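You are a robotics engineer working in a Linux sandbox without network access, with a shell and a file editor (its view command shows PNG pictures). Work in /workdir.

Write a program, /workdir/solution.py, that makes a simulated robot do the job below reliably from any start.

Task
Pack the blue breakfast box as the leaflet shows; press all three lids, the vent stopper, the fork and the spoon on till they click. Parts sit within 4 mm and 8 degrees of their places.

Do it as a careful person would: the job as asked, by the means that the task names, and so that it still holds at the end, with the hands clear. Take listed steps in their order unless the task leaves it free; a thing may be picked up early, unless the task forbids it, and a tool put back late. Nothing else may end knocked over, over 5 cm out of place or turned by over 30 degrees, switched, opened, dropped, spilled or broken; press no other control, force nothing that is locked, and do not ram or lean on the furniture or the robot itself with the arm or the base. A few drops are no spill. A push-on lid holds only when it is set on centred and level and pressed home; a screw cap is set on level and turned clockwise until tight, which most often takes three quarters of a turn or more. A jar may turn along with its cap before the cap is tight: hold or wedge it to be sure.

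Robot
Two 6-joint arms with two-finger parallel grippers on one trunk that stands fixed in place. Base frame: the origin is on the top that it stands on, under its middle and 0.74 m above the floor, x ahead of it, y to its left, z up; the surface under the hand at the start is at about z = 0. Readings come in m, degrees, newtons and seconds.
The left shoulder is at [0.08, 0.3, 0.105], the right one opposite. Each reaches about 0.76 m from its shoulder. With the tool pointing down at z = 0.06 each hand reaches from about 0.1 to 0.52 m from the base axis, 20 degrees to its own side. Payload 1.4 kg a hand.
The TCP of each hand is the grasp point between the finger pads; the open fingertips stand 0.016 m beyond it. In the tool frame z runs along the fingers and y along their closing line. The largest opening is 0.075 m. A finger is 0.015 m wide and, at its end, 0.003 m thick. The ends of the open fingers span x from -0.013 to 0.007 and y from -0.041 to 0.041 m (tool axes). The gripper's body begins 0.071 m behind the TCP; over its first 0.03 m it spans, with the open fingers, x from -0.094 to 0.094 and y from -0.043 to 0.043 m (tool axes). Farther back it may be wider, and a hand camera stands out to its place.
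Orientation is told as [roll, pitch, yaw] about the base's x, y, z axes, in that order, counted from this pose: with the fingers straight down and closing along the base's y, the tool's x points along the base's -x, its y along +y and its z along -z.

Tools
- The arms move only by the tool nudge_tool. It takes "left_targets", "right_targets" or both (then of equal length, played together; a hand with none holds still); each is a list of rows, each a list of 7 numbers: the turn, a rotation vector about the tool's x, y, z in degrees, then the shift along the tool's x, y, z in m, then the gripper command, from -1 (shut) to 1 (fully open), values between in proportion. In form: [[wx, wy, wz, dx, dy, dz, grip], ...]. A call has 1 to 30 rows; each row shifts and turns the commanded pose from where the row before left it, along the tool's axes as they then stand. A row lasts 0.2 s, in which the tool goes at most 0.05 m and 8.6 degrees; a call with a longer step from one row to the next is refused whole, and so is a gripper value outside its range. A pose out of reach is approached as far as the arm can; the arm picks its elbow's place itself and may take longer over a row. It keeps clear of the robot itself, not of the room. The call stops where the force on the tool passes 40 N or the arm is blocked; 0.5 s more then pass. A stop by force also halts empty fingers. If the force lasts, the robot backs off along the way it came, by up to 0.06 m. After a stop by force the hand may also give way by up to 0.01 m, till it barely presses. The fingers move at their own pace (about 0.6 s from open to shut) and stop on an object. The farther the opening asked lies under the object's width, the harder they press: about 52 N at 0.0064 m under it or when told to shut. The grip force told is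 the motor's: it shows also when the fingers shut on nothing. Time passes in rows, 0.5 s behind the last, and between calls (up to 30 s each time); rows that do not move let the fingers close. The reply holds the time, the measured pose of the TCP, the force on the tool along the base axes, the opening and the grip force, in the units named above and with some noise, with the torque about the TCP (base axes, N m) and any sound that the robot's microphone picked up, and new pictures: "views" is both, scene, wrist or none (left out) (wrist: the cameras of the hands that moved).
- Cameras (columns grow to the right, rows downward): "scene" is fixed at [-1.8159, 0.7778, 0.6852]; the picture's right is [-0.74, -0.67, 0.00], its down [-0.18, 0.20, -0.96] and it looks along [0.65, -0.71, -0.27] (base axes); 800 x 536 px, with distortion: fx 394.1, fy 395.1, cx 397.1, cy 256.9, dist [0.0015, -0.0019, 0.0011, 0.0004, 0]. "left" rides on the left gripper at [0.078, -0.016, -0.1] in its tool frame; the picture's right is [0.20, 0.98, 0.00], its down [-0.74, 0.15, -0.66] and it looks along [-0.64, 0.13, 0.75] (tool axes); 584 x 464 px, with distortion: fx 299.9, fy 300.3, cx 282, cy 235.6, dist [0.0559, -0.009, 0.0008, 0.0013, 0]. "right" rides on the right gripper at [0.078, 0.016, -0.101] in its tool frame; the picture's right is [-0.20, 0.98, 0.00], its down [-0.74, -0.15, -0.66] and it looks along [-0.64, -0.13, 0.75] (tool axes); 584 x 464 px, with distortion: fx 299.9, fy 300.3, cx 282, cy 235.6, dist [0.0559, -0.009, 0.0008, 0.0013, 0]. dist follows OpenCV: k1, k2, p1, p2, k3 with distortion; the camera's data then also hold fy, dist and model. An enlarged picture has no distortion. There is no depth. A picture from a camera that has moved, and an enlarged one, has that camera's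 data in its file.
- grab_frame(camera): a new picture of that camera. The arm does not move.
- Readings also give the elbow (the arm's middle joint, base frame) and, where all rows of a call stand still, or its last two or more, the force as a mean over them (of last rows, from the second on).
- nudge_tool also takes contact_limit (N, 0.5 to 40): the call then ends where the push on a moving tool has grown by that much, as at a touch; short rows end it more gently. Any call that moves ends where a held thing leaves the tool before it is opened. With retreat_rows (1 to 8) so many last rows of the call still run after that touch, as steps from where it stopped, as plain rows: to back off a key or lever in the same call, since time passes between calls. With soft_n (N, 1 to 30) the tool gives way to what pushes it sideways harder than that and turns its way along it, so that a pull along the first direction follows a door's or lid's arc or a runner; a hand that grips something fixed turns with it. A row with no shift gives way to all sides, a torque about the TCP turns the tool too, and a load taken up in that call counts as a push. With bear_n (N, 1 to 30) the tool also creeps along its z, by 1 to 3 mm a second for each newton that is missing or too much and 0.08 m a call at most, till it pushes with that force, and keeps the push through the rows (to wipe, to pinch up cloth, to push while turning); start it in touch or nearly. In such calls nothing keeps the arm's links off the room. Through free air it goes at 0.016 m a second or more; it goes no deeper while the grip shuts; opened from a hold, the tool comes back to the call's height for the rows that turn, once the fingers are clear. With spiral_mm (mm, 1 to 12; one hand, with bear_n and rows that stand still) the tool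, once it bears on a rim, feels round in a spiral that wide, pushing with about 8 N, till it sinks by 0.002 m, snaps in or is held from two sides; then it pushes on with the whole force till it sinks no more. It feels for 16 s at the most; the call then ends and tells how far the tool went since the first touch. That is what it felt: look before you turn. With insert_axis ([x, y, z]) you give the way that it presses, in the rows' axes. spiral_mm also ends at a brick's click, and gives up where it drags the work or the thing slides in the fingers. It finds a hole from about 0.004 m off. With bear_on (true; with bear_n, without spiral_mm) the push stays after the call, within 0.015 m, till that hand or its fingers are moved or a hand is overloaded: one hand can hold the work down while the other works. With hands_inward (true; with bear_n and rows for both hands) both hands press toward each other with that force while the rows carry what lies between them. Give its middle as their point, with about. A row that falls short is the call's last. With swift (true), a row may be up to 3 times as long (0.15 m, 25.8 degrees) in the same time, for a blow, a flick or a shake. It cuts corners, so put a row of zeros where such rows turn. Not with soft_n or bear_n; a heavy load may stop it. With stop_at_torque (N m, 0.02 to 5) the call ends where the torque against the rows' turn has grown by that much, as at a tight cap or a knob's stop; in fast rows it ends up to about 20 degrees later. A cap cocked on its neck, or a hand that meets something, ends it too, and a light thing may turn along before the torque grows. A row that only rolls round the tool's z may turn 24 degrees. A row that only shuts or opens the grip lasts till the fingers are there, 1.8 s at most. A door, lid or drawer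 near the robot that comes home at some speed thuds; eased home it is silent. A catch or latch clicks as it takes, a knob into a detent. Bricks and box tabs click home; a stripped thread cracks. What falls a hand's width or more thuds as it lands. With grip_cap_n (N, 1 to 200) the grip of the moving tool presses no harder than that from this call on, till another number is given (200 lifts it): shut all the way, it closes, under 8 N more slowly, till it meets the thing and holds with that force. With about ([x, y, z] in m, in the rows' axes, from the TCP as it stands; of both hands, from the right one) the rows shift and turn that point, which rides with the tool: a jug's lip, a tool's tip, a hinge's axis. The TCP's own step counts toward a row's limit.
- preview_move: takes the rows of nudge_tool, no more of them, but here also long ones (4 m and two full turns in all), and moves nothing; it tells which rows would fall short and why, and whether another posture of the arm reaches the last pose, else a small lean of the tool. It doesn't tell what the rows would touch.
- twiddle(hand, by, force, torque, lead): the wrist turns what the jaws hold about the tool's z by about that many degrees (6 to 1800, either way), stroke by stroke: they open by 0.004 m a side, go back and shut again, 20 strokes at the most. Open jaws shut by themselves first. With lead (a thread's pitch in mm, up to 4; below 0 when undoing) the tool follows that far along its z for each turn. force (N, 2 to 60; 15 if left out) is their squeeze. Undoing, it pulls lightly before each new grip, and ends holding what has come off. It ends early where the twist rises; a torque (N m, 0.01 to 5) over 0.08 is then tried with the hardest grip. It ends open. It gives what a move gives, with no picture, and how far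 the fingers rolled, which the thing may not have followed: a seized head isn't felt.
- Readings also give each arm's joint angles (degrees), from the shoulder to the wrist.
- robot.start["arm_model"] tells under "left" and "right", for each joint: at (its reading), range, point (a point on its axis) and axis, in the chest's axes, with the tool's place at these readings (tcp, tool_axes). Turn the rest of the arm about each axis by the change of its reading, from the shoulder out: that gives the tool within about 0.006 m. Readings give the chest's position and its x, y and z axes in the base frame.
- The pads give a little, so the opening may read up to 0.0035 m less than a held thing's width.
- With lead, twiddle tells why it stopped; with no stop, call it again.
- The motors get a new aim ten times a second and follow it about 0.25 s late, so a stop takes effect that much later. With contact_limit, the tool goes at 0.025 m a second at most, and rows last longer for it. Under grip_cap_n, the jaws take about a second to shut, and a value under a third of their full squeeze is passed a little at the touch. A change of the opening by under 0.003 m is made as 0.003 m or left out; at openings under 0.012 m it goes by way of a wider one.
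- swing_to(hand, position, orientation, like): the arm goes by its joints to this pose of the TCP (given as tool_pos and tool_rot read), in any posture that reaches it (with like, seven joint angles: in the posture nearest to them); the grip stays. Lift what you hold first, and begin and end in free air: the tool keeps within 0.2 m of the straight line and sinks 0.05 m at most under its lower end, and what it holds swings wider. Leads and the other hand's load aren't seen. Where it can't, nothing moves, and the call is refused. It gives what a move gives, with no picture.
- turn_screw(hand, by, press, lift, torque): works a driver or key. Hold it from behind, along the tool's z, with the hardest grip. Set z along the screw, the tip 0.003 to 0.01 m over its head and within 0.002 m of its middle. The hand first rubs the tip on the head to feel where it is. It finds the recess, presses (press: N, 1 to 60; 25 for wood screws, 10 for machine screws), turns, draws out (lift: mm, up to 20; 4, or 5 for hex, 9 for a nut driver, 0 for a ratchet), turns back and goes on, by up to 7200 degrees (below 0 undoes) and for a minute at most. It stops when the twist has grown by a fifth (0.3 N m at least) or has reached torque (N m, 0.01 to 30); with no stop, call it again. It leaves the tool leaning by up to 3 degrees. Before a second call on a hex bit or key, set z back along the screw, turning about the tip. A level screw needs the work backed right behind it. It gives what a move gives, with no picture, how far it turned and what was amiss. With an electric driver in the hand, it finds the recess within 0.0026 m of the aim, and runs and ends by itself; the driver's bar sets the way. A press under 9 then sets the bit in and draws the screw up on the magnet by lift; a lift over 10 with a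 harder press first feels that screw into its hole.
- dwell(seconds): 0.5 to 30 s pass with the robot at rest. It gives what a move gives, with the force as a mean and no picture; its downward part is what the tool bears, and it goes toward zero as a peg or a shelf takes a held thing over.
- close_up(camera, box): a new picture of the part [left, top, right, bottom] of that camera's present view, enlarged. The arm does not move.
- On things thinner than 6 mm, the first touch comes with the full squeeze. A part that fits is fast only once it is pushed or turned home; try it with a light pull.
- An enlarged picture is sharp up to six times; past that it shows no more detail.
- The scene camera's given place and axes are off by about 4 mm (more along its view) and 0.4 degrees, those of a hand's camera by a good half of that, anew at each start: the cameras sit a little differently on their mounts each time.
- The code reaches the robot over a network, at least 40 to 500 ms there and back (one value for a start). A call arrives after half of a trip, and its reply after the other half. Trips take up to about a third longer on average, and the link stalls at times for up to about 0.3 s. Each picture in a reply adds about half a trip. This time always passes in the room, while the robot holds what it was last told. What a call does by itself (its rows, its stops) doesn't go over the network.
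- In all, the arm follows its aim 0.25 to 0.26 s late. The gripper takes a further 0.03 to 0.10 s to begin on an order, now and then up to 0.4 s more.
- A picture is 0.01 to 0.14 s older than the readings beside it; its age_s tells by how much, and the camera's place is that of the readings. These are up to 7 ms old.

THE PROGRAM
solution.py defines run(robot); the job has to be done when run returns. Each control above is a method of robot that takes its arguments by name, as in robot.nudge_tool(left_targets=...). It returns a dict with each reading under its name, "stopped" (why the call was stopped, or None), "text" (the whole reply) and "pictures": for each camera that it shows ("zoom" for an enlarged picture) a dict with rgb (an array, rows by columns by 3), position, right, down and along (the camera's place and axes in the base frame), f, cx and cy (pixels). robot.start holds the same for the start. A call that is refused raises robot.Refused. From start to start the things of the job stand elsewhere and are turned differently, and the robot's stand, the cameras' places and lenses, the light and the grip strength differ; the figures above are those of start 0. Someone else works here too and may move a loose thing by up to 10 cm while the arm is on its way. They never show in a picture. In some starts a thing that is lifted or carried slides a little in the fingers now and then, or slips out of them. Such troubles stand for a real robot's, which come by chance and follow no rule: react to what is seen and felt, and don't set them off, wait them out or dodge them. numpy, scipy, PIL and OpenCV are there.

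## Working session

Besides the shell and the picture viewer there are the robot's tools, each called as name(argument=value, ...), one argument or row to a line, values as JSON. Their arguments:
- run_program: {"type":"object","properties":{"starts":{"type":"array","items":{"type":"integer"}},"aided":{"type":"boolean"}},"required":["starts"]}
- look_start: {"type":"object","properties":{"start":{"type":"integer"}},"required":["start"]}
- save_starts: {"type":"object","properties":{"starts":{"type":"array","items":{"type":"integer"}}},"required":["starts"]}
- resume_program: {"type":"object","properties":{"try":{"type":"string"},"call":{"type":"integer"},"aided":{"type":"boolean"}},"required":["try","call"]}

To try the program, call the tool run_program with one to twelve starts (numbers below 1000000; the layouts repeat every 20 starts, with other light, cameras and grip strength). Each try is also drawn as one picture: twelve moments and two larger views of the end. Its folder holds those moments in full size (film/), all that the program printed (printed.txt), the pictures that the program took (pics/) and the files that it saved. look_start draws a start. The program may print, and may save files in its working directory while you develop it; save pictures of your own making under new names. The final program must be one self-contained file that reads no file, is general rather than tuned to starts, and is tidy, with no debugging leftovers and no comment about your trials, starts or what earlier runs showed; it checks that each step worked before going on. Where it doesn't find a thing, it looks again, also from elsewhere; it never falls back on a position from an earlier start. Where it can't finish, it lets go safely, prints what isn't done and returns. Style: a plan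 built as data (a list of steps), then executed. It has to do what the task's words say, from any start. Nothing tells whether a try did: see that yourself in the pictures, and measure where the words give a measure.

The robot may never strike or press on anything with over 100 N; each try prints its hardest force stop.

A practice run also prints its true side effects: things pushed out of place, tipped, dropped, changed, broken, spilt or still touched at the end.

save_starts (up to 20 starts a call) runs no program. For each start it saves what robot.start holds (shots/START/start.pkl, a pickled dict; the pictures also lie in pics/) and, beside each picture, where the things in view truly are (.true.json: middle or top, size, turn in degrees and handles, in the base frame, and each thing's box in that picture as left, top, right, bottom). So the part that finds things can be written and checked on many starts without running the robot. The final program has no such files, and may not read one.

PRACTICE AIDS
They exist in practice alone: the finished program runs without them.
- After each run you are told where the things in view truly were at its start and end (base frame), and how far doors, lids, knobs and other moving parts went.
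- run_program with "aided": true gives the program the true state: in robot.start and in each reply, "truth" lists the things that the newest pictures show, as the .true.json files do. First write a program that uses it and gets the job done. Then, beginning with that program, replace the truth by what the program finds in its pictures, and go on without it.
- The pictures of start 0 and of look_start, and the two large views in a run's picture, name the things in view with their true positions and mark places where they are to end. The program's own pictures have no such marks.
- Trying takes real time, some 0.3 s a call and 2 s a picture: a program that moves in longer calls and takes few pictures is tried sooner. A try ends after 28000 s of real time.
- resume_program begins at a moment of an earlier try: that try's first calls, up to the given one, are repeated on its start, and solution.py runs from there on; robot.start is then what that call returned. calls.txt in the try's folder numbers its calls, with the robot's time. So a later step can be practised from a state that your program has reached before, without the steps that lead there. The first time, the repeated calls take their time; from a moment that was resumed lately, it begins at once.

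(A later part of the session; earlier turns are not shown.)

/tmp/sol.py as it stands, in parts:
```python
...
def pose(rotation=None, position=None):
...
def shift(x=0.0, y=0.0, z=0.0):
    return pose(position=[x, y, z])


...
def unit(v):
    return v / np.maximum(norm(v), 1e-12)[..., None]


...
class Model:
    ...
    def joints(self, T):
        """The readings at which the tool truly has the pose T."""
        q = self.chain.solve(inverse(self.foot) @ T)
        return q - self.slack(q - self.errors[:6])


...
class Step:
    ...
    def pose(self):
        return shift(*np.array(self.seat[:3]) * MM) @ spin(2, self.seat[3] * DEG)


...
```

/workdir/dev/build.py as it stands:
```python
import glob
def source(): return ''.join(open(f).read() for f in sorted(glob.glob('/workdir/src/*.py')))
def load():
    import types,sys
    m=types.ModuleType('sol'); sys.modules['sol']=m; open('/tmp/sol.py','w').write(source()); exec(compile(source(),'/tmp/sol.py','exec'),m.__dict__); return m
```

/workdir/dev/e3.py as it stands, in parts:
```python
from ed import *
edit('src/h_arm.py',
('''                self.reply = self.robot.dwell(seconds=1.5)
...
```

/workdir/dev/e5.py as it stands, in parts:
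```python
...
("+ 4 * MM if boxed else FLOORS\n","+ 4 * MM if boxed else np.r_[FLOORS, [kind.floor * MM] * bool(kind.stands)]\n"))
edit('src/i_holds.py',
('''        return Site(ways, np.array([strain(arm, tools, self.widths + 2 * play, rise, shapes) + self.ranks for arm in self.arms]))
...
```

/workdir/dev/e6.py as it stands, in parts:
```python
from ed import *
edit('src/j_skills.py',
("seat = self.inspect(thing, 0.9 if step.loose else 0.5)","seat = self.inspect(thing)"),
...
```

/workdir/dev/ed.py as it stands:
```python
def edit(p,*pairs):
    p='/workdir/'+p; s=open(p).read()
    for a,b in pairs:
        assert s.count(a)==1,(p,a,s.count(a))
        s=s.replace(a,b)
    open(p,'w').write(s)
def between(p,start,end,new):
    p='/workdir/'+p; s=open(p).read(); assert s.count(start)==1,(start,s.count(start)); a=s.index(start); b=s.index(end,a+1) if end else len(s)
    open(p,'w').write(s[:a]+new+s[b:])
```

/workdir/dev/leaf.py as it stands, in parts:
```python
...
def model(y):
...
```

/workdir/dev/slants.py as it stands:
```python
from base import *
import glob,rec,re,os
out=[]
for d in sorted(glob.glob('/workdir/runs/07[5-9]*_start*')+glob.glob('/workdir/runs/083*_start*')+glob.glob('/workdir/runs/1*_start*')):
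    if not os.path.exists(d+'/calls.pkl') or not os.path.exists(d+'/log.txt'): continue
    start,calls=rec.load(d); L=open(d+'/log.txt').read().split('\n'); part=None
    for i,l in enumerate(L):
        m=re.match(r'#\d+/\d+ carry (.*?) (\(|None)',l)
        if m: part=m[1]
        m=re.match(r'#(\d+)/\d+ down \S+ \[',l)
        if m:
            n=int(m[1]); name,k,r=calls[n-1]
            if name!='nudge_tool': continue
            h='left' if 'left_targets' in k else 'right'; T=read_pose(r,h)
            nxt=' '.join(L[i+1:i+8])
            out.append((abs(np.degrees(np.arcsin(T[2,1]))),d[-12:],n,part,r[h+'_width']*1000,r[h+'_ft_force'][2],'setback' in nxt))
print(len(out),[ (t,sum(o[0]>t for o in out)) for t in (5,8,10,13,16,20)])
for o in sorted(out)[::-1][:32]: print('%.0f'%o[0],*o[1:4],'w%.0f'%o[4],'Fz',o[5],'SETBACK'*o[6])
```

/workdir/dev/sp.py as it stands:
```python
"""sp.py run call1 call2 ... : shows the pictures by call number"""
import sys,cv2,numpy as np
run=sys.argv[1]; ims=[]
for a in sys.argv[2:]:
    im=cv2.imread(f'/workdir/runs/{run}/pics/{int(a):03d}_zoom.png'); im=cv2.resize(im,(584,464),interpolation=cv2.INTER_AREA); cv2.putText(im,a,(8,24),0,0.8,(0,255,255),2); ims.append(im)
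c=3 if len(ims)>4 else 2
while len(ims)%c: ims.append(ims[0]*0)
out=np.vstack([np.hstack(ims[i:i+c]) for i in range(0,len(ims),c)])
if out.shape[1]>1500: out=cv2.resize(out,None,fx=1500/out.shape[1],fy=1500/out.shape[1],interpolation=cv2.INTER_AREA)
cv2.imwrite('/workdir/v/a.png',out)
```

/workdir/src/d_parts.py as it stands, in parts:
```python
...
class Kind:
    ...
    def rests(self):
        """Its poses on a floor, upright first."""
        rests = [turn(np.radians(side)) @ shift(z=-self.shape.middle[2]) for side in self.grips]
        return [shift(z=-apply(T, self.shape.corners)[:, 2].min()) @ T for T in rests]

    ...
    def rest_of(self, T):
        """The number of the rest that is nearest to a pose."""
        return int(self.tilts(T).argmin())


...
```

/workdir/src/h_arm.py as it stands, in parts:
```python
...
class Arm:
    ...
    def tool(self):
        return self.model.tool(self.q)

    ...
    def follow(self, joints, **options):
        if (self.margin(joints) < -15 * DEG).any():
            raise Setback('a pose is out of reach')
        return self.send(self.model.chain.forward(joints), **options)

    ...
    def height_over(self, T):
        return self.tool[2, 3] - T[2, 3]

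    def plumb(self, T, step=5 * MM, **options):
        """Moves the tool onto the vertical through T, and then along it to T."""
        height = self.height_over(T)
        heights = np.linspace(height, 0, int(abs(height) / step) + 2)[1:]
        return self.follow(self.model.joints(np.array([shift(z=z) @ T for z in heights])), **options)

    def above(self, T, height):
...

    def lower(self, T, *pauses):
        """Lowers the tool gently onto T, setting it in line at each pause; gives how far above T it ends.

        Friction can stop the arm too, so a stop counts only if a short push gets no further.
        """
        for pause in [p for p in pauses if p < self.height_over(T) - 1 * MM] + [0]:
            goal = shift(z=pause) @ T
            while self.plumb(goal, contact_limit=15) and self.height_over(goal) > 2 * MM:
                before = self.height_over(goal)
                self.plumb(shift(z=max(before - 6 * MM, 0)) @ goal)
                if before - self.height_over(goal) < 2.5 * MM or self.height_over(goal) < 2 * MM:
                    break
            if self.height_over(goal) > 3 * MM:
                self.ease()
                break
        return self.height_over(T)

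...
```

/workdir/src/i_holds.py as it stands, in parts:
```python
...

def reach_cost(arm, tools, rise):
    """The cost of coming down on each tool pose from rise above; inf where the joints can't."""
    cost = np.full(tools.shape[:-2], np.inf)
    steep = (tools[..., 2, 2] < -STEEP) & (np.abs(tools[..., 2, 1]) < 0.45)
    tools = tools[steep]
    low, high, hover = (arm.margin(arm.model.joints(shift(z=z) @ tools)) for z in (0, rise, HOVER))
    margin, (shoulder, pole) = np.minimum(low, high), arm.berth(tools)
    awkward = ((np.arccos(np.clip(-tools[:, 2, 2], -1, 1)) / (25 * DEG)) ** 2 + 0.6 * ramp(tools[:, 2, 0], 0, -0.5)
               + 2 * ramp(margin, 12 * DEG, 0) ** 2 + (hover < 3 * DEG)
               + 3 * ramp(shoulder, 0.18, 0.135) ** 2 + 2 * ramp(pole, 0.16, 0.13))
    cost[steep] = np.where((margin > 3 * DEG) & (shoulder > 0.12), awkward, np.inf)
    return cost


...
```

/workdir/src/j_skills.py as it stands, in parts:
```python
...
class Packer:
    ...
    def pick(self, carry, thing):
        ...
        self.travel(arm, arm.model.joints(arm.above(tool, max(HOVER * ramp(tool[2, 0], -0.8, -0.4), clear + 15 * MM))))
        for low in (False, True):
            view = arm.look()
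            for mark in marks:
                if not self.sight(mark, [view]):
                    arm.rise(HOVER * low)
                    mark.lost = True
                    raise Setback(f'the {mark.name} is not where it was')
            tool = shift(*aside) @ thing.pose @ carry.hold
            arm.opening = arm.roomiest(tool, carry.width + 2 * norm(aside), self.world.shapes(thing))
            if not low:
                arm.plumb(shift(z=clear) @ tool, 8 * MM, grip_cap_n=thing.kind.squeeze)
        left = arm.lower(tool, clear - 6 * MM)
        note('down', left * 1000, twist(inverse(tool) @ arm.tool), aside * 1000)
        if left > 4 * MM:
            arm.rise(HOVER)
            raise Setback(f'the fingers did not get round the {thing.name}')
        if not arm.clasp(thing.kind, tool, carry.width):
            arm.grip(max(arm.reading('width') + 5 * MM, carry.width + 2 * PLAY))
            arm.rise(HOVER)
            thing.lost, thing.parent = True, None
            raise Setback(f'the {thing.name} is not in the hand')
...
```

```bash
cd /workdir; cat src/g_world.py; cat src/a_geom.py
```

```text
# ------------------------------------------------------------- finding things

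CELL = 3 * MM
CORNER, CELLS = np.array([-0.09, -0.75]), (270, 500)
FLOORS = np.array([0, 10]) * MM
CLUTTER = 50 * MM


@dataclass(eq=False)
class Thing:
    """A thing on the table. It is lost if it has to be looked for, and doubtful if it needs a closer look."""
    name: str
    kind: Kind
    colour: str
    pose: np.ndarray = None
    parent: 'Thing' = None
    seat: np.ndarray = None
    lost: bool = False
    doubtful: bool = True
    taken: bool = False

    @property
    def root(self):
        return self.parent.root if self.parent else self

    @property
    def base(self):
        """The large thing that this is, or that it sits in."""
        return self if self.kind.shape.radius > 0.1 else self.parent.base

    @property
    def middle(self):
        return apply(self.pose, self.kind.shape.middle)[0]

    @property
    def stands(self):
        """The fixtures that it rests in, until it is first taken."""
        return [(shape, self.pose @ T) for shape, T in self.kind.stands if not self.taken]

    def join(self, parent, seat):
        """Makes it a part of the parent; its seat is kept in the frame of the large thing that this sits in."""
        self.parent, self.seat = parent, seat if parent is parent.base else parent.seat @ seat


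def plan_map(views, colour, z, screens=()):
    """How well the views agree that the colour is at height z, for each cell of the table."""
    total, weights = np.zeros((2, *CELLS[::-1]), np.float32)
    rows, columns = np.ogrid[:CELLS[1], :CELLS[0]]
    for view in views:
        to_rays = inverse(view.camera)[:3] @ [[CELL, 0, CORNER[0]], [0, CELL, CORNER[1]], [0, 0, z], [0, 0, 1]]
        to_pixels = np.array([[view.f, 0, view.centre[0]], [0, view.f, view.centre[1]], [0, 0, 1]]) @ to_rays
        free = np.ones(view.size[::-1], np.float32)
        for shape, T in view.hand() + list(screens):
            for solid in shape.solids:
                cv2.fillConvexPoly(free, cv2.convexHull(view.pixels(apply(T, solid)).astype(np.int32)), 0)
        like, free = (cv2.warpPerspective(image, to_pixels, CELLS, flags=cv2.INTER_LINEAR | cv2.WARP_INVERSE_MAP)
                      for image in (cv2.blur(view.mask(colour), (3, 3)), cv2.erode(free, np.ones((7, 7)))))
        depth = to_rays[2, 0] * columns + to_rays[2, 1] * rows + to_rays[2, 2]
        away = np.hypot(columns * CELL + CORNER[0] - view.eye[0], rows * CELL + CORNER[1] - view.eye[1])
        weight = free * (depth > 0.02) / (1 + (away / 0.3) ** 4)
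        total += like * weight
        weights += weight
    return total / (weights + 0.05)


def footprint(shape, T, corner=CORNER, size=CELLS):
    """The cells that a shape covers."""
    image = np.zeros(size[::-1], np.float32)
    for solid in [shape.corners] if shape is BOX else shape.solids:
        outline = np.round((apply(T, solid)[:, :2] - corner) / CELL * 16).astype(np.int32)
        cv2.fillConvexPoly(image, cv2.convexHull(outline), 1, shift=4)
    return image


def cells(points):
    """The rows and columns of the cells under the points."""
    index = ((points[..., :2] - CORNER) / CELL).astype(int).clip(0, np.array(CELLS) - 1)
    return index[..., 1], index[..., 0]


def headroom(relief, points):
    """For each set of points, its least height over the relief."""
    return (points[..., 2] - relief[cells(points)]).min(-1)


def seeds(votes, shape, period, count):
    """The poses at which the shape's footprint fits the votes best."""
    size = int(shape.radius / CELL) + 7
    yaws = np.linspace(-period / 2, period / 2, int(period * shape.radius / (8 * MM)) + 1, endpoint=False)
    best, best_yaw = np.zeros((2, *votes.shape), np.float32)
    for yaw in yaws:
        inside = footprint(shape, spin(2, yaw), -size * CELL, (2 * size + 1,) * 2)
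        around = cv2.dilate(inside, np.ones((9, 9))) - cv2.dilate(inside, np.ones((3, 3)))
        pattern = inside / inside.sum() - 0.7 * around / around.sum()
        score = cv2.filter2D(votes, -1, pattern, borderType=cv2.BORDER_CONSTANT)
        best_yaw[score > best] = yaw
        best = np.maximum(best, score)
    found, top = [], best.max()
    while len(found) < count and best.max() > max(0.12, top / 3):
        row, column = np.unravel_index(best.argmax(), best.shape)
        found.append(shift(*CORNER + CELL * np.array([column, row])) @ spin(2, best_yaw[row, column]))
        cv2.circle(best, (int(column), int(row)), max(size // 2, 8), 0, -1)
    return found


def nearest(views, point, count=5):
    """The views that show the point from closest by."""
    shown = [v for v in views if v.shows(point[None], [(PALM, v.tool)])[0] and norm(v.eye - point) < 0.55]
    return sorted(shown, key=lambda v: norm(v.eye - point) / v.f)[:count]


def contrast(views, kind, T):
    """How much the pairs of marks differ in lightness; on a thin plate they show from one side only."""
    total, screens = 0, [] if kind.stable else [(kind.shape, T)]
    for view, pairs in product(views, kind.marks):
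        points = apply(T, pairs)
        shown = view.shows(points.reshape(-1, 3), view.hand() + screens, -0.5 * MM).reshape(-1, 2).all(1)
        light = np.log(view.sample(view.rgb, points).sum(2, dtype=float) + 30)
        total += abs(shown @ (light[:, 0] - light[:, 1])) * view.f / norm(view.eye - points[0, 0])
    return total


def merit(guess, demand=0.7):
    """A match counts for less where little of the shape was seen."""
    return guess.match * guess.seen / (guess.seen + demand * guess.shape.radius)


class World:
    """The things on the table and where they are thought to be."""

    def __init__(self, things):
        self.things = {name: Thing(name, KINDS[kind], colour) for name, kind, colour in things}
        self.fixtures = []
        self.table, self.bare, self.clutter = np.zeros((3, *CELLS[::-1]), np.float32)

    def __getitem__(self, name):
        return self.things[name]

    def shapes(self, *without):
        """Everything but the things given, as (shape, pose)."""
        placed = [t for t in self.things.values() if t.pose is not None]
        fixtures = sum((t.stands for t in placed), self.fixtures)
        return fixtures + [(t.kind.shape, t.pose) for t in placed if t not in without]

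    def take(self, thing):
        """Parts a thing from what it rests in."""
        self.fixtures += thing.stands
        thing.taken, thing.parent = True, None

    def family(self, thing):
        """The thing and all that is packed together with it."""
        return [other for other in self.things.values() if other.root is thing.root]

    def move(self, thing, T):
        """Gives a thing a new pose and carries its family along."""
        for other in self.family(thing):
            if other is not thing:
                other.pose = T @ inverse(thing.pose) @ other.pose
        thing.pose = T

    def over_box(self, point, margin=15 * MM):
        box = self['box'].pose
        return box is not None and (np.abs(apply(inverse(box), point)[0]) < BOX.high + [margin, margin, 0.1]).all()

    def tint(self, thing, T):
        """The colour to look for at the pose T; the box's light takes the yellow out of toast."""
        return 'warm' if thing.colour == 'toast' and self.over_box(T[:3, 3]) else thing.colour

    def screens(self, *without):
        """The shapes that may hide something."""
        return [(shape, T) for shape, T in self.shapes(*without) if shape not in (BOARD, FOOT, HOLDER, RAIL)]

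    def boards(self):
        """The cells that the boards cover."""
        return sum((footprint(*item) for item in self.shapes() if item[0] is BOARD), np.zeros_like(self.table)) > 0

    def survey(self, views):
        """Maps the table and looks for all things, the large ones first."""
        wooden = (plan_map(views, 'wood', 0) > 0.7).astype(np.uint8)
        self.bare = cv2.morphologyEx(wooden, cv2.MORPH_OPEN, np.ones((9, 9)))
        self.table = cv2.fillConvexPoly(np.zeros_like(self.table), cv2.convexHull(cv2.findNonZero(self.bare)), 1)
        self.table = cv2.erode(self.table, np.ones((11, 11)))
        for large, small in ((1, 0.25), (0.25, 0.1), (0.1, 0.04), (0.04, 0)):
            self.search([t for t in self.things.values() if large > t.kind.shape.radius > small], views)
        for thing in self.things.values():
            thing.lost = thing.pose is None and thing.kind.shape not in (BOARD, LEAFLET)
        unknown = self.table * (1 - self.bare) * (sum(footprint(*item) for item in self.shapes()) == 0)
        self.clutter = cv2.dilate(cv2.morphologyEx(unknown, cv2.MORPH_OPEN, np.ones((15, 15))), np.ones((9, 9)))

    def search(self, things, views, refuted=()):
        """Looks all over the views, except at the refuted points, for the things; gives those that were found."""
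        lost = [other for thing in things for other in self.family(thing)]
        tried = {key: [g for g in self.candidates(thing, views, lost)
                       if merit(g, 4) > 0.2 and all(norm(g.middle - point) > 15 * MM for point in refuted)]
                 for key, thing in {(t.kind, t.colour): t for t in things}.items()}
        found = []
        for colour in sorted({t.colour for t in things}):
            rivals = [t for t in things if t.colour == colour]
            choices = [{t: g for t, g in zip(rivals, guesses) if g}
                       for guesses in product(*(tried[t.kind, colour] + [None] for t in rivals))]
            choices = [c for c in choices if not any(a.covers(b.middle) for a, b in permutations(c.values(), 2))]
            for thing, guess in max(choices, key=lambda c: sum(merit(g, 4) ** 2 for g in c.values())).items():
                self.move(thing, self.way_round(thing, guess.pose, views))
                found.append(thing)
        for thing in found:
            guess = self.measure(thing, views, thing.pose, 3 * MM, self.family(thing))
            guess = guess if thing.parent else self.settle(thing, views, guess)
            self.move(thing, guess.pose)
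            thing.doubtful = thing.kind.portable and (guess.match < thing.kind.sure or lean_of(thing.pose) > 30 * DEG)
            note('search', thing.name, thing.pose[:3, 3] * 1000, lean_of(thing.pose) / DEG, guess)
        return found

    def way_round(self, thing, T, views):
        """T or T half a turn round, whichever the thing's marks speak for."""
        ways = [T, T @ spin(2, HALF)] if thing.kind.marks else [T]
        if len(self.family(thing)) > 1:
            return max(ways, key=lambda T: T[:3, 0] @ thing.pose[:3, 0])
        near = nearest(views, apply(T, thing.kind.shape.middle)[0], 8)
        return max(ways, key=lambda T: contrast(near, thing.kind, T))

    def candidates(self, thing, views, lost):
        """Fits a thing at each place where its colour shows and no other thing accounts for that."""
        kind = thing.kind
        floor = thing.pose[2, 3] if thing.parent else kind.floor * MM
        prints = [(shape, T) for shape, T in self.shapes(*lost) if shape is LEAFLET]
        colour = thing.colour if kind.stable else 'ridge'
        votes = plan_map(views, colour, floor + kind.level * MM, prints) * self.table
        if kind.stands and not thing.lost:
            votes *= self.boards()
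        for other in self.things.values():
            if other not in lost and other.pose is not None and other.kind.shape is not BOARD:
                if other.colour == thing.colour or other.kind.shape is LEAFLET:
                    votes *= 1 - cv2.dilate(footprint(other.kind.shape, other.pose), np.ones((5, 5)))
        places = seeds(votes, kind.shape, HALF if kind.marks else kind.period, 6 if kind.stable else 10)
        return [self.measure(thing, views, shift(z=floor) @ T, kind.reach * MM, lost) for T in places]

    def measure(self, thing, views, T, reach, without):
        """Fits a thing to the views, beginning at the pose T."""
        kind = thing.kind
        guess = Guess(kind.shape, self.tint(thing, T), T, doubt(kind.lean, 10, 20, 1 + min(kind.lean * 2, 5)))
        return self.fitted(guess, views, reach, without)

    def fitted(self, guess, views, reach, without):
        """Fits a guess to the nearest views, of which those that were not calibrated may give a little."""
        near = [copy(view) for view in (views if guess.shape.radius > 0.2 else nearest(views, guess.middle))]
        fit(near, [guess], self.screens(*without), reach, [view for view in near if not view.calibrated])
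        return guess

    def orient(self, thing, views):
        """Fits a thing to close views in each way that it may lie; gives the best fit."""
        kind, starts = thing.kind, [thing.pose]
        unsure = [t for t in self.things.values() if t is thing or t.doubtful and t.kind.portable]
        if not kind.stable:
            starts += [thing.pose @ shift(y=y * MM) for y in range(-180, 181, 8)]
        elif not kind.period:
            starts += [shift(*thing.middle) @ spin(2, yaw) @ pose(rest[:3, :3]) @ shift(*-kind.shape.middle)
                       for rest in kind.rests for yaw in np.arange(0, kind.period_at(rest) or 0.1, 45 * DEG)]
        guesses = [self.measure(thing, views, T, kind.reach * MM, unsure) for T in starts]
        guesses = [max(same, key=merit) for rest in range(len(kind.rests))
                   if (same := [g for g in guesses if kind.rest_of(g.pose) == rest])]
        guesses = [self.settle(thing, views, self.measure(thing, views, g.pose, 3 * MM, unsure)) for g in guesses]
        note('orient', thing.name, *[w for g in guesses for w in (lean_of(g.pose) / DEG, g)])
        return max(guesses, key=lambda g: g.seen * (g.match - 0.4) * (1.1 if kind.rest_of(g.pose) == 0 else 1))

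    def settle(self, thing, views, guess):
        """The guess laid flat on the nearest floor, if that fits the views about as well."""
        kind, shape = thing.kind, thing.kind.shape
        rest = kind.rests[kind.rest_of(guess.pose)]
        axis = 0 if abs(rest[2, 2]) > 0.9 else 2
        T = spin(2, yaw_of(guess.pose[:, axis:]) - yaw_of(rest[:, axis:])) @ rest
        offset = guess.middle - apply(T, shape.middle)[0]
        boxed = shape.radius < 0.1 and self.over_box(guess.middle, 0)
        floors = self['box'].pose[2:3, 3] + 4 * MM if boxed else np.r_[FLOORS, [kind.floor * MM] * bool(kind.stands)]
        likely = FLOORS[int(self.boards()[cells(guess.middle)])]
        offset[2] = floors[np.argmin(np.abs(floors - offset[2]) - 5 * MM * (floors == likely))]
        flat = Guess(shape, guess.colour, shift(*offset) @ T, doubt(0.05, 5, 5, 0.3))
        self.fitted(flat, views, 5 * MM, [thing])
        return flat if flat.match > guess.match - 0.04 and shape.radius < 0.2 else guess

    def relief(self, thing):
        """The height of what stands on each cell of the table, but for the thing."""
        known = [footprint(shape, T) * apply(T, shape.corners)[:, 2].max() for shape, T in self.shapes(thing)]
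        return np.max(known + [self.clutter * CLUTTER], axis=0)

    def spots(self, thing, rest):
        """Poses in which a thing could be laid on a free, flat piece of the table or a board."""
        shape, size = thing.kind.shape, int(thing.kind.shape.radius / CELL) + 8
        boards = self.boards()
        free = sum(footprint(*item) for item in self.shapes(thing) if item[0] is not BOARD) == 0
        found = []
        for T in spin(2, np.arange(0, thing.kind.period_at(rest) or 0.1, 30 * DEG)) @ rest:
            room = cv2.dilate(footprint(shape, T, -size * CELL, (2 * size + 1,) * 2), np.ones((9, 9))).astype(np.uint8)
            for floor, flat in zip(FLOORS, (~boards & (self.bare > 0), boards)):
                fits = cv2.erode((flat & free).astype(np.uint8), room)[::8, ::8]
                found += [shift(*CORNER + 8 * CELL * cell, floor) @ T for cell in np.argwhere(fits.T)]
        return np.array(found).reshape(-1, 4, 4)
"""Pack the breakfast box as its leaflet shows.

Each arm first looks over the table and calibrates itself on the grain of the
wood. Parts are found by colour and measured by fitting their outlines. PLAN,
at the end of the file, lists the steps; each is checked by sight and repeated
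if its part is not in place. Lengths are in m and angles in rad, except in the
shape tables, which are in mm.
"""
import re
from copy import copy
from dataclasses import dataclass, field, replace
from functools import cache, cached_property
from itertools import combinations, permutations, product

import cv2
import numpy as np
from scipy.ndimage import gaussian_filter1d
from scipy.optimize import least_squares
from scipy.spatial import ConvexHull
from scipy.spatial.distance import cdist
from scipy.spatial.transform import Rotation

MM = 0.001
DEG = np.pi / 180
UP = np.array([0.0, 0.0, 1.0])


class Setback(Exception):
    """An attempt went wrong; the step may be tried again."""


class DeadEnd(Exception):
    """The job cannot be finished."""


# ------------------------------------------------------------------ geometry

def pose(rotation=None, position=None):
    T = np.eye(4)
    if rotation is not None:
        T[:3, :3] = rotation
    if position is not None:
        T[:3, 3] = position
    return T


def turn(vector):
    """The pose that turns by this rotation vector."""
    return pose(cv2.Rodrigues(np.array(vector, float))[0])


def shift(x=0.0, y=0.0, z=0.0):
    return pose(position=[x, y, z])


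def spin(axis, angle):
    """Turns about axis 0, 1 or 2; angle may be an array."""
    angle = np.asarray(angle, float)
    T = np.zeros(angle.shape + (4, 4))
    i, j = (axis + 1) % 3, (axis + 2) % 3
    T[..., axis, axis] = T[..., 3, 3] = 1
    T[..., i, i] = T[..., j, j] = np.cos(angle)
    T[..., j, i] = np.sin(angle)
    T[..., i, j] = -T[..., j, i]
    return T


def inverse(T):
    return np.linalg.inv(T)


def apply(T, points):
    return points @ np.swapaxes(T[..., :3, :3], -1, -2) + T[..., None, :3, 3]


def rotvec(T):
    return Rotation.from_matrix(T[..., :3, :3]).as_rotvec()


def twist(T):
    """A pose as six numbers: rotation vector and shift."""
    return np.r_[rotvec(T), T[:3, 3]]


def untwist(x):
    return shift(*x[3:]) @ turn(x[:3])


def norm(v):
    return np.linalg.norm(v, axis=-1)


def unit(v):
    return v / np.maximum(norm(v), 1e-12)[..., None]


def yaw_of(T):
    return np.arctan2(T[1, 0], T[0, 0])


def lean_of(T):
    return np.arccos(np.clip(T[2, 2], -1, 1))


def ramp(value, low, high):
    """0 at low, 1 at high, in proportion between."""
    return np.clip((value - low) / (high - low), 0, 1)


DOWN = spin(1, np.pi)
```

```bash
cd /workdir; grep -n "green pot" runs/102_start249/log.txt | head -20; ./lg 102_start249 158 200 | head -40; ls runs/102_start249/*.pkl; ./py slants.py
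```

```text
28:#34/16 search green pot [304.5  76.2   7.8] 23.5 m0.96 s670
29:#34/16 search green pot lid [309.3 206.7  10.1] 0.000913 m0.95 s815
199:#158/51 STEP green pot
200:#158/51 carry green pot ('right', 4.0, '', 32, 10)
202:#161/52 sight green pot [-0.6 -0.0 -0.1 -1.6 1.6 -0.2] m0.80 s110
204:#163/53 sight green pot [-0.1 0.1 0.0 -0.3 1.1 -0.3] m0.85 s100
216:#174/55 held green pot [-0.1 0.5 0.0 0.9 0.1 -0.1] m0.90 s302
223:#178/57 held green pot [-0.0 -0.2 0.0 -0.0 -0.0 0.0] m0.86 s158
231:#183/59 held green pot [-0.0 0.2 0.0 -0.1 -0.0 0.0] m0.96 s88
240:#188/60 sight green pot [0.0 -0.0 0.1 0.6 -0.5 0.1] m0.68 s144
244:#190/61 sight green pot [0.1 0.1 0.1 -0.8 0.5 -0.1] m0.81 s140
248:#192/62 sight green pot [-0.0 0.0 -0.1 0.8 -0.5 0.1] m0.53 s152
336:#252/73 STEP green pot lid
337:#252/73 carry green pot lid ('left', 3.9, 'relay', 0, 0)
340:#255/74 sight green pot lid [-0.0 -0.1 -0.2 1.3 -1.2 0.4] m0.97 s250
342:#257/75 sight green pot lid [-0.0 -0.0 0.2 -0.7 -1.5 -0.3] m0.97 s236
354:#267/75 carry green pot lid ('right', 1.4, '', 0, 0)
357:#270/76 sight green pot lid [0.0 -0.0 -0.2 -1.3 3.4 0.1] m0.91 s249
359:#272/77 sight green pot lid [0.1 -0.0 0.0 -1.0 0.6 -0.4] m0.94 s235
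375:#288/79 held green pot lid [-0.1 0.0 -0.0 -0.0 0.1 0.1] m0.88 s265
#158/51 sight box [0 0 0.3 -1 -1.1 0.5] m1.00 s301
#158/51 sight red pot [-0.1 0 0 -0.1 -0.4 0.1] m1.00 s137
#158/51 seated [-0.1 0.1 0 0.1 -0.8 0.1] est(58.8 -30.4 22 0)
#158/51 STEP green pot
#158/51 carry green pot ('right', 4, '', 32, 10)
 .160 r n31 [306.5 70.1 100.2] F [-4 -3 -1] w74.9 g0 
#161/52 sight green pot [-0.6 0 -0.1 -1.6 1.6 -0.2] m0.80 s110
 .162 r n3 grip=10 [304.9 75.1 82.2] F [-2 -4 -1] w54.1 g0 
#163/53 sight green pot [-0.1 0.1 0 -0.3 1.1 -0.3] m0.85 s100
 .164 r n2 cont=15 [305.3 74.2 76.7] F [2 2 0] w54.1 g0 
 .165 r n5 cont=15 [304.8 73.6 52.2] F [-0 0 2] w54.1 g0 
#165/53 down -0.362 [-0.1 0.1 -0.1 0.8 0.3 -0.1] [0 0 0]
 .166 r n1 [304.9 74.1 51.8] F [1 0 1] w39.8 g8 
 .167 r n1 [304.9 74.1 51.8] F [0 0 1] w39.8 g8 
 .168 r n6 [304.7 73.2 108.6] F [-3 -3 -3] w39.8 g8 
 .170 r n46 [368.8 -123.6 112.3] F [-3 -2 -0] w39.8 g8 
 .171 l n16 [350 78.3 157.9] F [-0 0 2] w74.9 g0 
 .172 r n1 [368.9 -123.5 112.4] F [-2 -1 -1] w39.8 g8 
#173/54 sight box [0 0 0.2 -0.5 2.2 0.1] m1.00 s201
#174/55 watcher box [0.2 0 0.3 1.2 4.5 -1.8] m0.90 s385
#174/55 held green pot [-0.1 0.5 0 0.9 0.1 -0.1] m0.90 s302
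#174/55 sight box [-0.1 0.1 0 0.1 0 -0.1] m0.94 s587
#174/55 at est(59.4 29.6 89.4 0)
 .175 r n3 cont=15 [369.5 -122.1 100.3] F [0 1 1] w39.8 g8 
 .176 r n10 cont=15 [369.2 -121.2 54.3] F [0 -1 2] w39.8 g8 
#177/56 sight box [-0.1 0 -0.1 -0.3 0.4 0] m0.94 s262
#178/57 watcher box [0.1 0.1 0.2 0.9 4.9 -2] m0.91 s373
#178/57 held green pot [0 -0.2 0 0 0 0] m0.86 s158
#178/57 sight box [0 0 0 0.8 -0.2 -0.5] m0.94 s624
#178/57 at est(57.3 30.5 31.7 0)
 .179 r n1 cont=15 [369.2 -122 50.6] F [0 -0 0] w39.8 g8 
 .180 r n1 cont=15 [368.8 -121.9 47.5] F [1 -1 1] w39.8 g8 
 .181 r n1 cont=15 [369.5 -122.1 45.2] F [1 -0 3] w39.8 g7 
#182/58 sight box [0 0 0 1.3 -0.7 0.4] m0.57 s262
#183/59 watcher box [0.2 0.2 0.3 2.8 4.4 -1.9] m0.87 s377
#183/59 held green pot [0 0.2 0 -0.1 0 0] m0.96 s88
#183/59 sight box [0 0 -0.1 -0.7 0.2 0.3] m0.73 s641
#183/59 at est(57.8 30.3 21.8 0)
#183/59 down 0.31 054 0527
 .184 r n1 [369.2 -122.8 44.4] F [-3 -1 0] w46 g0 
runs/102_start249/calls.pkl
runs/102_start249/state_107.pkl
runs/102_start249/state_158.pkl
runs/102_start249/state_192.pkl
runs/102_start249/state_252.pkl
runs/102_start249/state_312.pkl
runs/102_start249/state_34.pkl
runs/102_start249/state_366.pkl
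runs/102_start249/state_404.pkl
runs/102_start249/state_406.pkl
runs/102_start249/state_408.pkl
runs/102_start249/state_410.pkl
runs/102_start249/state_445.pkl
runs/102_start249/state_487.pkl
runs/102_start249/state_522.pkl
runs/102_start249/state_70.pkl
718 [(5, np.int64(46)), (8, np.int64(28)), (10, np.int64(21)), (13, np.int64(16)), (16, np.int64(8)), (20, np.int64(2))]
21 083_start224 475 second sandwich w56 Fz 2.2 
21 083_start224 453 second sandwich w46 Fz 0.8 SETBACK
19 079_start214 342 first sandwich w56 Fz -0.1 
19 075_start154 342 first sandwich w57 Fz -0.6 
19 075_start134 289 first sandwich w54 Fz 1.1 
18 083_start229 240 green pot w51 Fz 0.3 
18 075_start129 165 green pot w49 Fz 8.1 SETBACK
16 075_start129 187 green pot w45 Fz 1.0 
16 102_start250 212 red pot lid w61 Fz 1.5 
15 075_start141 150 green pot w51 Fz 0.6 
14 079_start210 220 red pot lid w61 Fz 1.5 
14 079_start217 191 green pot w47 Fz -0.7 SETBACK
14 083_start221 152 green pot w50 Fz 1.4 
14 078_start201 171 green pot w54 Fz 0.7 
14 102_start249 165 green pot w54 Fz 1.9 
13 083_start223 183 green pot w56 Fz 1.9 
13 078_start209 163 green pot w54 Fz 1.9 
11 083_start235 419 stopper w30 Fz 0.3 
11 083_start224 576 stopper w30 Fz 3.5 
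11 083_start228 357 first sandwich w56 Fz 0.7 
11 079_start135 191 red pot lid w61 Fz 1.8 
10 083_start220 273 first sandwich w56 Fz 1.0 
9 079_start217 203 green pot w54 Fz 0.5 
9 079_start212 271 first sandwich w56 Fz 1.1 
9 078_start200 360 second sandwich w54 Fz 0.2 
8 078_start203 246 red pot lid w61 Fz 0.7 
8 078_start201 439 first sandwich w48 Fz 1.4 
8 083_start228 192 red pot lid w61 Fz 0.0 
8 075_start154 391 second sandwich w57 Fz -1.0 
7 075_start143 249 red pot lid w61 Fz 1.4 
7 079_start216 150 green pot w54 Fz 1.4 
6 075_start132 273 first sandwich w56 Fz 1.2 
```

```bash
cd /workdir; cat dev/wrap.py; cat dev/base.py; cat dev/ed.py; cat runs/101_start249/printed.txt; tail -5 runs/101_start249/calls.txt
```

```text
"""Runs the built program with a log."""
import os; os.environ['OMP_NUM_THREADS']=os.environ['OPENBLAS_NUM_THREADS']='1'
import sys,time,traceback,pickle,numpy as np,cv2
cv2.setNumThreads(1)
import build,rec
np.set_printoptions(precision=1,suppress=True,linewidth=200)
NAMES={'box':'breakfast box','first sandwich':'sandwich','second sandwich':'sandwich','red pot':'red dip pot','green pot':'green dip pot','stopper':'vent stopper'}
def wrap(angle,period=2*np.pi): return (angle+period/2)%period-period/2
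def consts(S):
    out={n:v for n,v in vars(S).items() if isinstance(v,S.Shape)}; out.update({'K'+n:k for n,k in S.KINDS.items()}); return out
def dump(S,packer,robot,name):
    ids={id(v):n for n,v in consts(S).items()}; ids[id(robot)]='robot'
    class P(pickle.Pickler):
        def persistent_id(s,o):
            if isinstance(o,S.View): return 'none'
            if isinstance(o,tuple) and len(o)==2 and isinstance(o[1],np.ndarray) and o[1].size>1e5 and o[1].ndim==3: return 'none'
            if isinstance(o,dict) and 'pictures' in o: return 'reply'
            return ids.get(id(o))
    P(open(name,'wb')).dump(packer)
def undump(S,robot,name):
    c=consts(S); c.update(robot=robot,none=None,reply=robot.start)
    class U(pickle.Unpickler):
        def persistent_load(s,n): return c[n]
    out=U(open(name,'rb')).load()
    for a in out[0].arms:
        if a.__dict__.get('stances',0) is None: del a.__dict__['stances']
    return out
def hook(S,robot,f,states=True):
    U=np.r_[[S.DEG]*3,[S.MM]*3]
    def fmt(w):
        if isinstance(w,S.Guess): return 'm%.2f s%.0f'%(w.match,w.seen*1000)
        if isinstance(w,np.ndarray) and w.shape==(6,): return '['+' '.join('%.1f'%x for x in w/U)+']'
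        if isinstance(w,float): return '%.3g'%w
        if isinstance(w,tuple) and w and w[0]=='truth': return versus(*w[1:])
        return str(w)
    def true(thing,T):
        c=[t for t in robot.truth or [] if t['name'].endswith(NAMES.get(thing.name,thing.name))]
        return min(c,key=lambda t:S.norm(np.array(t['centre'])-T[:3,3])) if c else None
    def versus(thing,T,box):
        M=T@S.shift(*thing.kind.shape.middle); e=S.inverse(box.pose)@M; per=thing.kind.period
        out='est(%.1f %.1f %.1f %.1f)'%(*e[:3,3]*1000,wrap(S.yaw_of(e),per/1.999)/S.DEG if per else 0)
        a,b=true(thing,M),true(box,box.pose)
        if a and b:
            y=b['yaw']*S.DEG; y+=np.pi*(abs(wrap(y-S.yaw_of(box.pose)))>2)
            p=S.apply(S.inverse(S.shift(*b['centre'])@S.shift(z=-0.028)@S.spin(2,y)),np.array(a['centre']))[0]*1000
            out+=' true(%.1f %.1f %.1f %.0f t%.0f)'%(*p,wrap(a['yaw']-b['yaw'],90) if per else 0,a['tilt'])
        return out
    def note(*w): print('#%d/%d'%(robot.n,robot.npic),*map(fmt,w),file=f,flush=True)
    S.note=note; send=S.Arm.send
    def logged(arm,rows,**o):
        r=send(arm,rows,**o); R=arm.reply; extra={k:v for k,v in R.items() if k not in('text','pictures','stopped','t','truth','stops so far') and not k.startswith(('left_','right_','chest','stopped in')) and 'joints allow' not in k and 'head pan' not in k}
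        print('   .%d %s n%d'%(robot.n,arm.hand[0],len(rows)),' '.join('%s=%s'%(k[:4],v) for k,v in o.items() if k not in('touching','insert_axis')),np.array(arm.reading('tool_pos'))*1000,'F',np.array(arm.reading('ft_force')).round(),'w%.1f g%.0f'%(arm.reading('width')*1000,arm.reading('gripper_force')),(r or '').replace('stopped in ','').replace('the force on the tool ','')[:70],str(extra or '')[:300],file=f,flush=True)
        return r
    S.Arm.send=logged
    do=S.Packer.do
    def saved(packer,step):
        note('STEP',step.part)
        if states: dump(S,(packer,S.PLAN.index(step)),robot,'state_%d.pkl'%robot.n)
        return do(packer,step)
    S.Packer.do=saved
def run(robot):
    S=build.load(); open('source.py','w').write(build.source()); robot=rec.Rec(robot); f=open('log.txt','w'); hook(S,robot,f)
    try:
        if robot.start['t']>1:
            def off(l):
                r=next(c[2] for c in rec.load('/workdir/runs/'+l[0])[1][:int(l[1])][::-1] if c[0]=='nudge_tool'); return sum(np.abs(np.subtract(r[k],robot.start[k])).sum() for k in ('left_tool_pos','right_tool_pos'))+abs(r['t']-robot.start['t'])*1e-3
            l=min((l.split() for l in open('/workdir/dev/resume.txt') if l.strip()),key=off); print(l,file=f)
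            packer,i=undump(S,robot,'/workdir/runs/%s/state_%s.pkl'%(l[0],l[1]))
            if not hasattr(packer.world,'clutter'):
                W=packer.world; unknown=W.table*(1-W.bare)*(sum(S.footprint(*item) for item in W.shapes())==0); W.clutter=cv2.dilate(cv2.morphologyEx(unknown.astype(np.float32),cv2.MORPH_OPEN,np.ones((15,15))),np.ones((9,9)))
            S.PLAN[:]=S.PLAN[i:i+int(l[2])]; packer.survey=lambda:None
            S.Packer.__new__=staticmethod(lambda *a:packer); S.Packer.__init__=lambda *a:None; S.Packer.survey=lambda s:None; del packer.survey
        S.run(robot)
    except Exception: traceback.print_exc(file=f); f.flush(); print(traceback.format_exc()[-300:])
import os; os.environ['OMP_NUM_THREADS']=os.environ['OPENBLAS_NUM_THREADS']='1'
import sys,pickle,time,glob,json
import numpy as np,cv2
cv2.setNumThreads(1)
import build,rec; S=build.load()
from sol import *
np.set_printoptions(precision=2,suppress=True,linewidth=200)
SURV=(0,1,2,3,4,5,6,8,9,10,13,15); HANDS=('left','right'); U6=np.r_[[DEG]*3,[MM]*3]
def hcat(ims):
    H=max(i.shape[0] for i in ims); return np.hstack([np.pad(i,((0,H-i.shape[0]),(0,4),(0,0))) for i in ims])
def vcat(ims):
    W=max(i.shape[1] for i in ims); return np.vstack([np.pad(i,((0,4),(0,W-i.shape[1]),(0,0))) for i in ims])
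def grid(ims,n): return vcat([hcat(ims[i:i+n]) for i in range(0,len(ims),n)])
def save(im,n='a'): cv2.imwrite(f'/workdir/v/{n}.png',im[:,:,::-1])
def survey(s,redo=False):
    run=f'/workdir/runs/008_start{s}'; st,calls=rec.load(run); M={h:Model(st,h) for h in HANDS}
    V=[View(M[k['camera']],M[k['camera']].chain.solve(read_pose(p[2],k['camera'])),0.075,rec.withrgb(r)['pictures']['zoom']) for p,(n,k,r) in zip(calls,calls[1:]) if n=='close_up']
    if redo or not os.path.exists(run+'/cal.pkl'):
        t=time.time(); cnt=calibrate([V[:8],V[8:]]); print(s,cnt,'%.1fs'%(time.time()-t))
        pickle.dump(([(m.errors,m.wood) for m in M.values()],[v.camera for v in V]),open(run+'/cal.pkl','wb'))
    E,C=pickle.load(open(run+'/cal.pkl','rb'))
    for m,(e,w) in zip(M.values(),E): m.set(e); m.wood=w
    for v,c in zip(V,C): v.place(c)
    return M,V
def truth(s):
    out={}
    for f in glob.glob(f'/workdir/shots/{s}/pics/*.true.json'):
        for t in json.load(open(f))['things']: out[(t['name'],tuple(t['centre']))]=t
    return list(out.values())
def draw(view,items,k=1,crop=None,screens=()):
    im=view.rgb; x0=y0=0
    if crop is not None:
        p=view.pixels(crop); x0,y0=np.clip(p.min(0)-8,0,view.size-10).astype(int); x1,y1=np.clip(p.max(0)+8,10,view.size).astype(int); im=im[y0:max(y1,y0+9),x0:max(x1,x0+9)]
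        if k>20: k=k/max(im.shape[:2])
    im=cv2.resize(im,None,fx=k,fy=k,interpolation=cv2.INTER_CUBIC)
    for sh,T in items:
        i,o,outer=sh.edges(apply(inverse(T),view.eye)[0]); P=apply(T,sh.points[i]); ok=view.shows(P,list(screens))
        for p,u in zip((view.pixels(P[ok])-[x0,y0]+0.5)*k-0.5,outer[ok]): cv2.circle(im,(int(p[0]*8),int(p[1]*8)),7,(0,255,255) if u else (255,0,255),-1,cv2.LINE_AA,3)
    return im
def survey_of(run):
    run='/workdir/runs/'+run; st,calls=rec.load(run); M={h:Model(st,h) for h in HANDS}; calls=calls[:34]
    V=[View(M[k['camera']],M[k['camera']].chain.solve(read_pose(p[2],k['camera'])),0.075,rec.withrgb(r)['pictures']['zoom']) for p,(n,k,r) in zip(calls,calls[1:]) if n=='close_up'][:16]
    if not os.path.exists(run+'/cal.pkl'):
        calibrate([V[:8],V[8:]]); pickle.dump(([(m.errors,m.wood) for m in M.values()],[v.camera for v in V]),open(run+'/cal.pkl','wb'))
    E,C=pickle.load(open(run+'/cal.pkl','rb'))
    for m,(e,w) in zip(M.values(),E): m.set(e); m.wood=w
    for v,c in zip(V,C): v.place(c); v.calibrated=True
    W=World(THINGS); W.fixtures=[(POLE,M['left'].foot)]+[(FOOT,m.foot@shift(*m.chain.base[:2])) for m in M.values()]
    return W,V
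def edit(p,*pairs):
    p='/workdir/'+p; s=open(p).read()
    for a,b in pairs:
        assert s.count(a)==1,(p,a,s.count(a))
        s=s.replace(a,b)
    open(p,'w').write(s)
def between(p,start,end,new):
    p='/workdir/'+p; s=open(p).read(); assert s.count(start)==1,(start,s.count(start)); a=s.index(start); b=s.index(end,a+1) if end else len(s)
    open(p,'w').write(s[:a]+new+s[b:])
Stopped, as no hand can take the green pot to its place. Not done: green pot, red pot lid, green pot lid, first sandwich, second sandwich, box lid, stopper, fork, spoon
234 505.7 s close_up
235 511.1 s nudge_tool
236 511.4 s close_up
237 523.0 s nudge_tool
238 526.1 s nudge_tool
```

```bash
cd /workdir; cp -r src src_bak_101; ./py - <<'EOF'
from ed import *
edit('src/h_arm.py',
('''    def plumb(self, T, step=5 * MM, **options):
        """Moves the tool onto the vertical through T, and then along it to T."""
        height = self.height_over(T)
        heights = np.linspace(height, 0, int(abs(height) / step) + 2)[1:]
        return self.follow(self.model.joints(np.array([shift(z=z) @ T for z in heights])), **options)
''','''    def plumb(self, T, step=5 * MM, way=UP, **options):
        """Moves the tool onto the line that leads up from T this way, and then along it to T."""
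        height = self.height_over(T)
        heights = np.linspace(height, 0, int(abs(height) / step) + 2)[1:]
        return self.follow(self.model.joints(np.array([shift(*z * way) @ T for z in heights])), **options)
'''),
('''    def lower(self, T, *pauses):''','''    def lower(self, T, *pauses, way=UP):'''),
('''            goal = shift(z=pause) @ T
            while self.plumb(goal, contact_limit=15) and self.height_over(goal) > 2 * MM:
                before = self.height_over(goal)
                self.plumb(shift(z=max(before - 6 * MM, 0)) @ goal)
''','''            goal = shift(*pause * way) @ T
            while self.plumb(goal, way=way, contact_limit=15) and self.height_over(goal) > 2 * MM:
                before = self.height_over(goal)
                self.plumb(shift(*max(before - 6 * MM, 0) * way) @ goal, way=way)
'''))
edit('src/i_holds.py',
('''def reach_cost(arm, tools, rise):''','''def way_out(thing, tool):
    """The steepest way along the sides of a part that the fingers shut on, for a unit of height."""
    upright = thing.pose[:3, :3] @ thing.kind.rests[thing.kind.rest_of(thing.pose)][2, :3]
    upright = upright if thing.kind.period else tool[:3, 2]
    across = unit(tool[:3, 1] - (tool[:3, 1] @ upright) * upright)
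    return (UP - across[2] * across) / (1 - across[2] ** 2)


def reach_cost(arm, tools, rise):'''))
EOF
grep -n "def rests" -A6 src/d_parts.py; ./py sp.py 101_start249 236 234 232 230 2>&1 | tail -3; ls runs/101_start249/pics | tail -8
```

```text
111:    def rests(self):
112-        """Its poses on a floor, upright first."""
113-        rests = [turn(np.radians(side)) @ shift(z=-self.shape.middle[2]) for side in self.grips]
114-        return [shift(z=-apply(T, self.shape.corners)[:, 2].min()) @ T for T in rests]
115-
116-    @property
117-    def stable(self):
                                                                         ~~~~~~~~~~^^^^^^^^^^^^^^^^^^^^^^^^^^^^^^^^^^^^^^^^^^^
cv2.error: OpenCV(4.12.0) /io/opencv/modules/imgproc/src/resize.cpp:4208: error: (-215:Assertion failed) !ssize.empty() in function 'resize'

266_zoom.json
266_zoom.png
269_zoom.json
269_zoom.png
271_zoom.json
271_zoom.png
273_zoom.json
273_zoom.png
```

```bash
cd /workdir; ./py - <<'EOF'
from ed import *
between('src/i_holds.py','def way_out(','def reach_cost(','''def way_out(T, tool):
    """The steepest way up along those sides of a part at T that the fingers shut on, for a unit of height."""
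    across = unit(tool[:3, 1] - (tool[:3, 1] @ T[:3, 2]) * T[:3, 2])
    return (UP - across[2] * across) / (1 - across[2] ** 2)


''')
edit('src/j_skills.py',
('''            tool = shift(*aside) @ thing.pose @ carry.hold
''','''            tool = shift(*aside) @ thing.pose @ carry.hold
            way = way_out(thing.pose, tool)
'''),
('''arm.plumb(shift(z=clear) @ tool, 8 * MM, grip_cap_n=thing.kind.squeeze)
        left = arm.lower(tool, clear - 6 * MM)
''','''arm.plumb(shift(*clear * way) @ tool, 8 * MM, grip_cap_n=thing.kind.squeeze)
        left = arm.lower(tool, clear - 6 * MM, way=way)
'''))
EOF
cat dev/sp.py; ./py sp.py 101_start249 273 271 269 266
```

```text
"""sp.py run call1 call2 ... : shows the pictures by call number"""
import sys,cv2,numpy as np
run=sys.argv[1]; ims=[]
for a in sys.argv[2:]:
    im=cv2.imread(f'/workdir/runs/{run}/pics/{int(a):03d}_zoom.png'); im=cv2.resize(im,(584,464),interpolation=cv2.INTER_AREA); cv2.putText(im,a,(8,24),0,0.8,(0,255,255),2); ims.append(im)
c=3 if len(ims)>4 else 2
while len(ims)%c: ims.append(ims[0]*0)
out=np.vstack([np.hstack(ims[i:i+c]) for i in range(0,len(ims),c)])
if out.shape[1]>1500: out=cv2.resize(out,None,fx=1500/out.shape[1],fy=1500/out.shape[1],interpolation=cv2.INTER_AREA)
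cv2.imwrite('/workdir/v/a.png',out)
```

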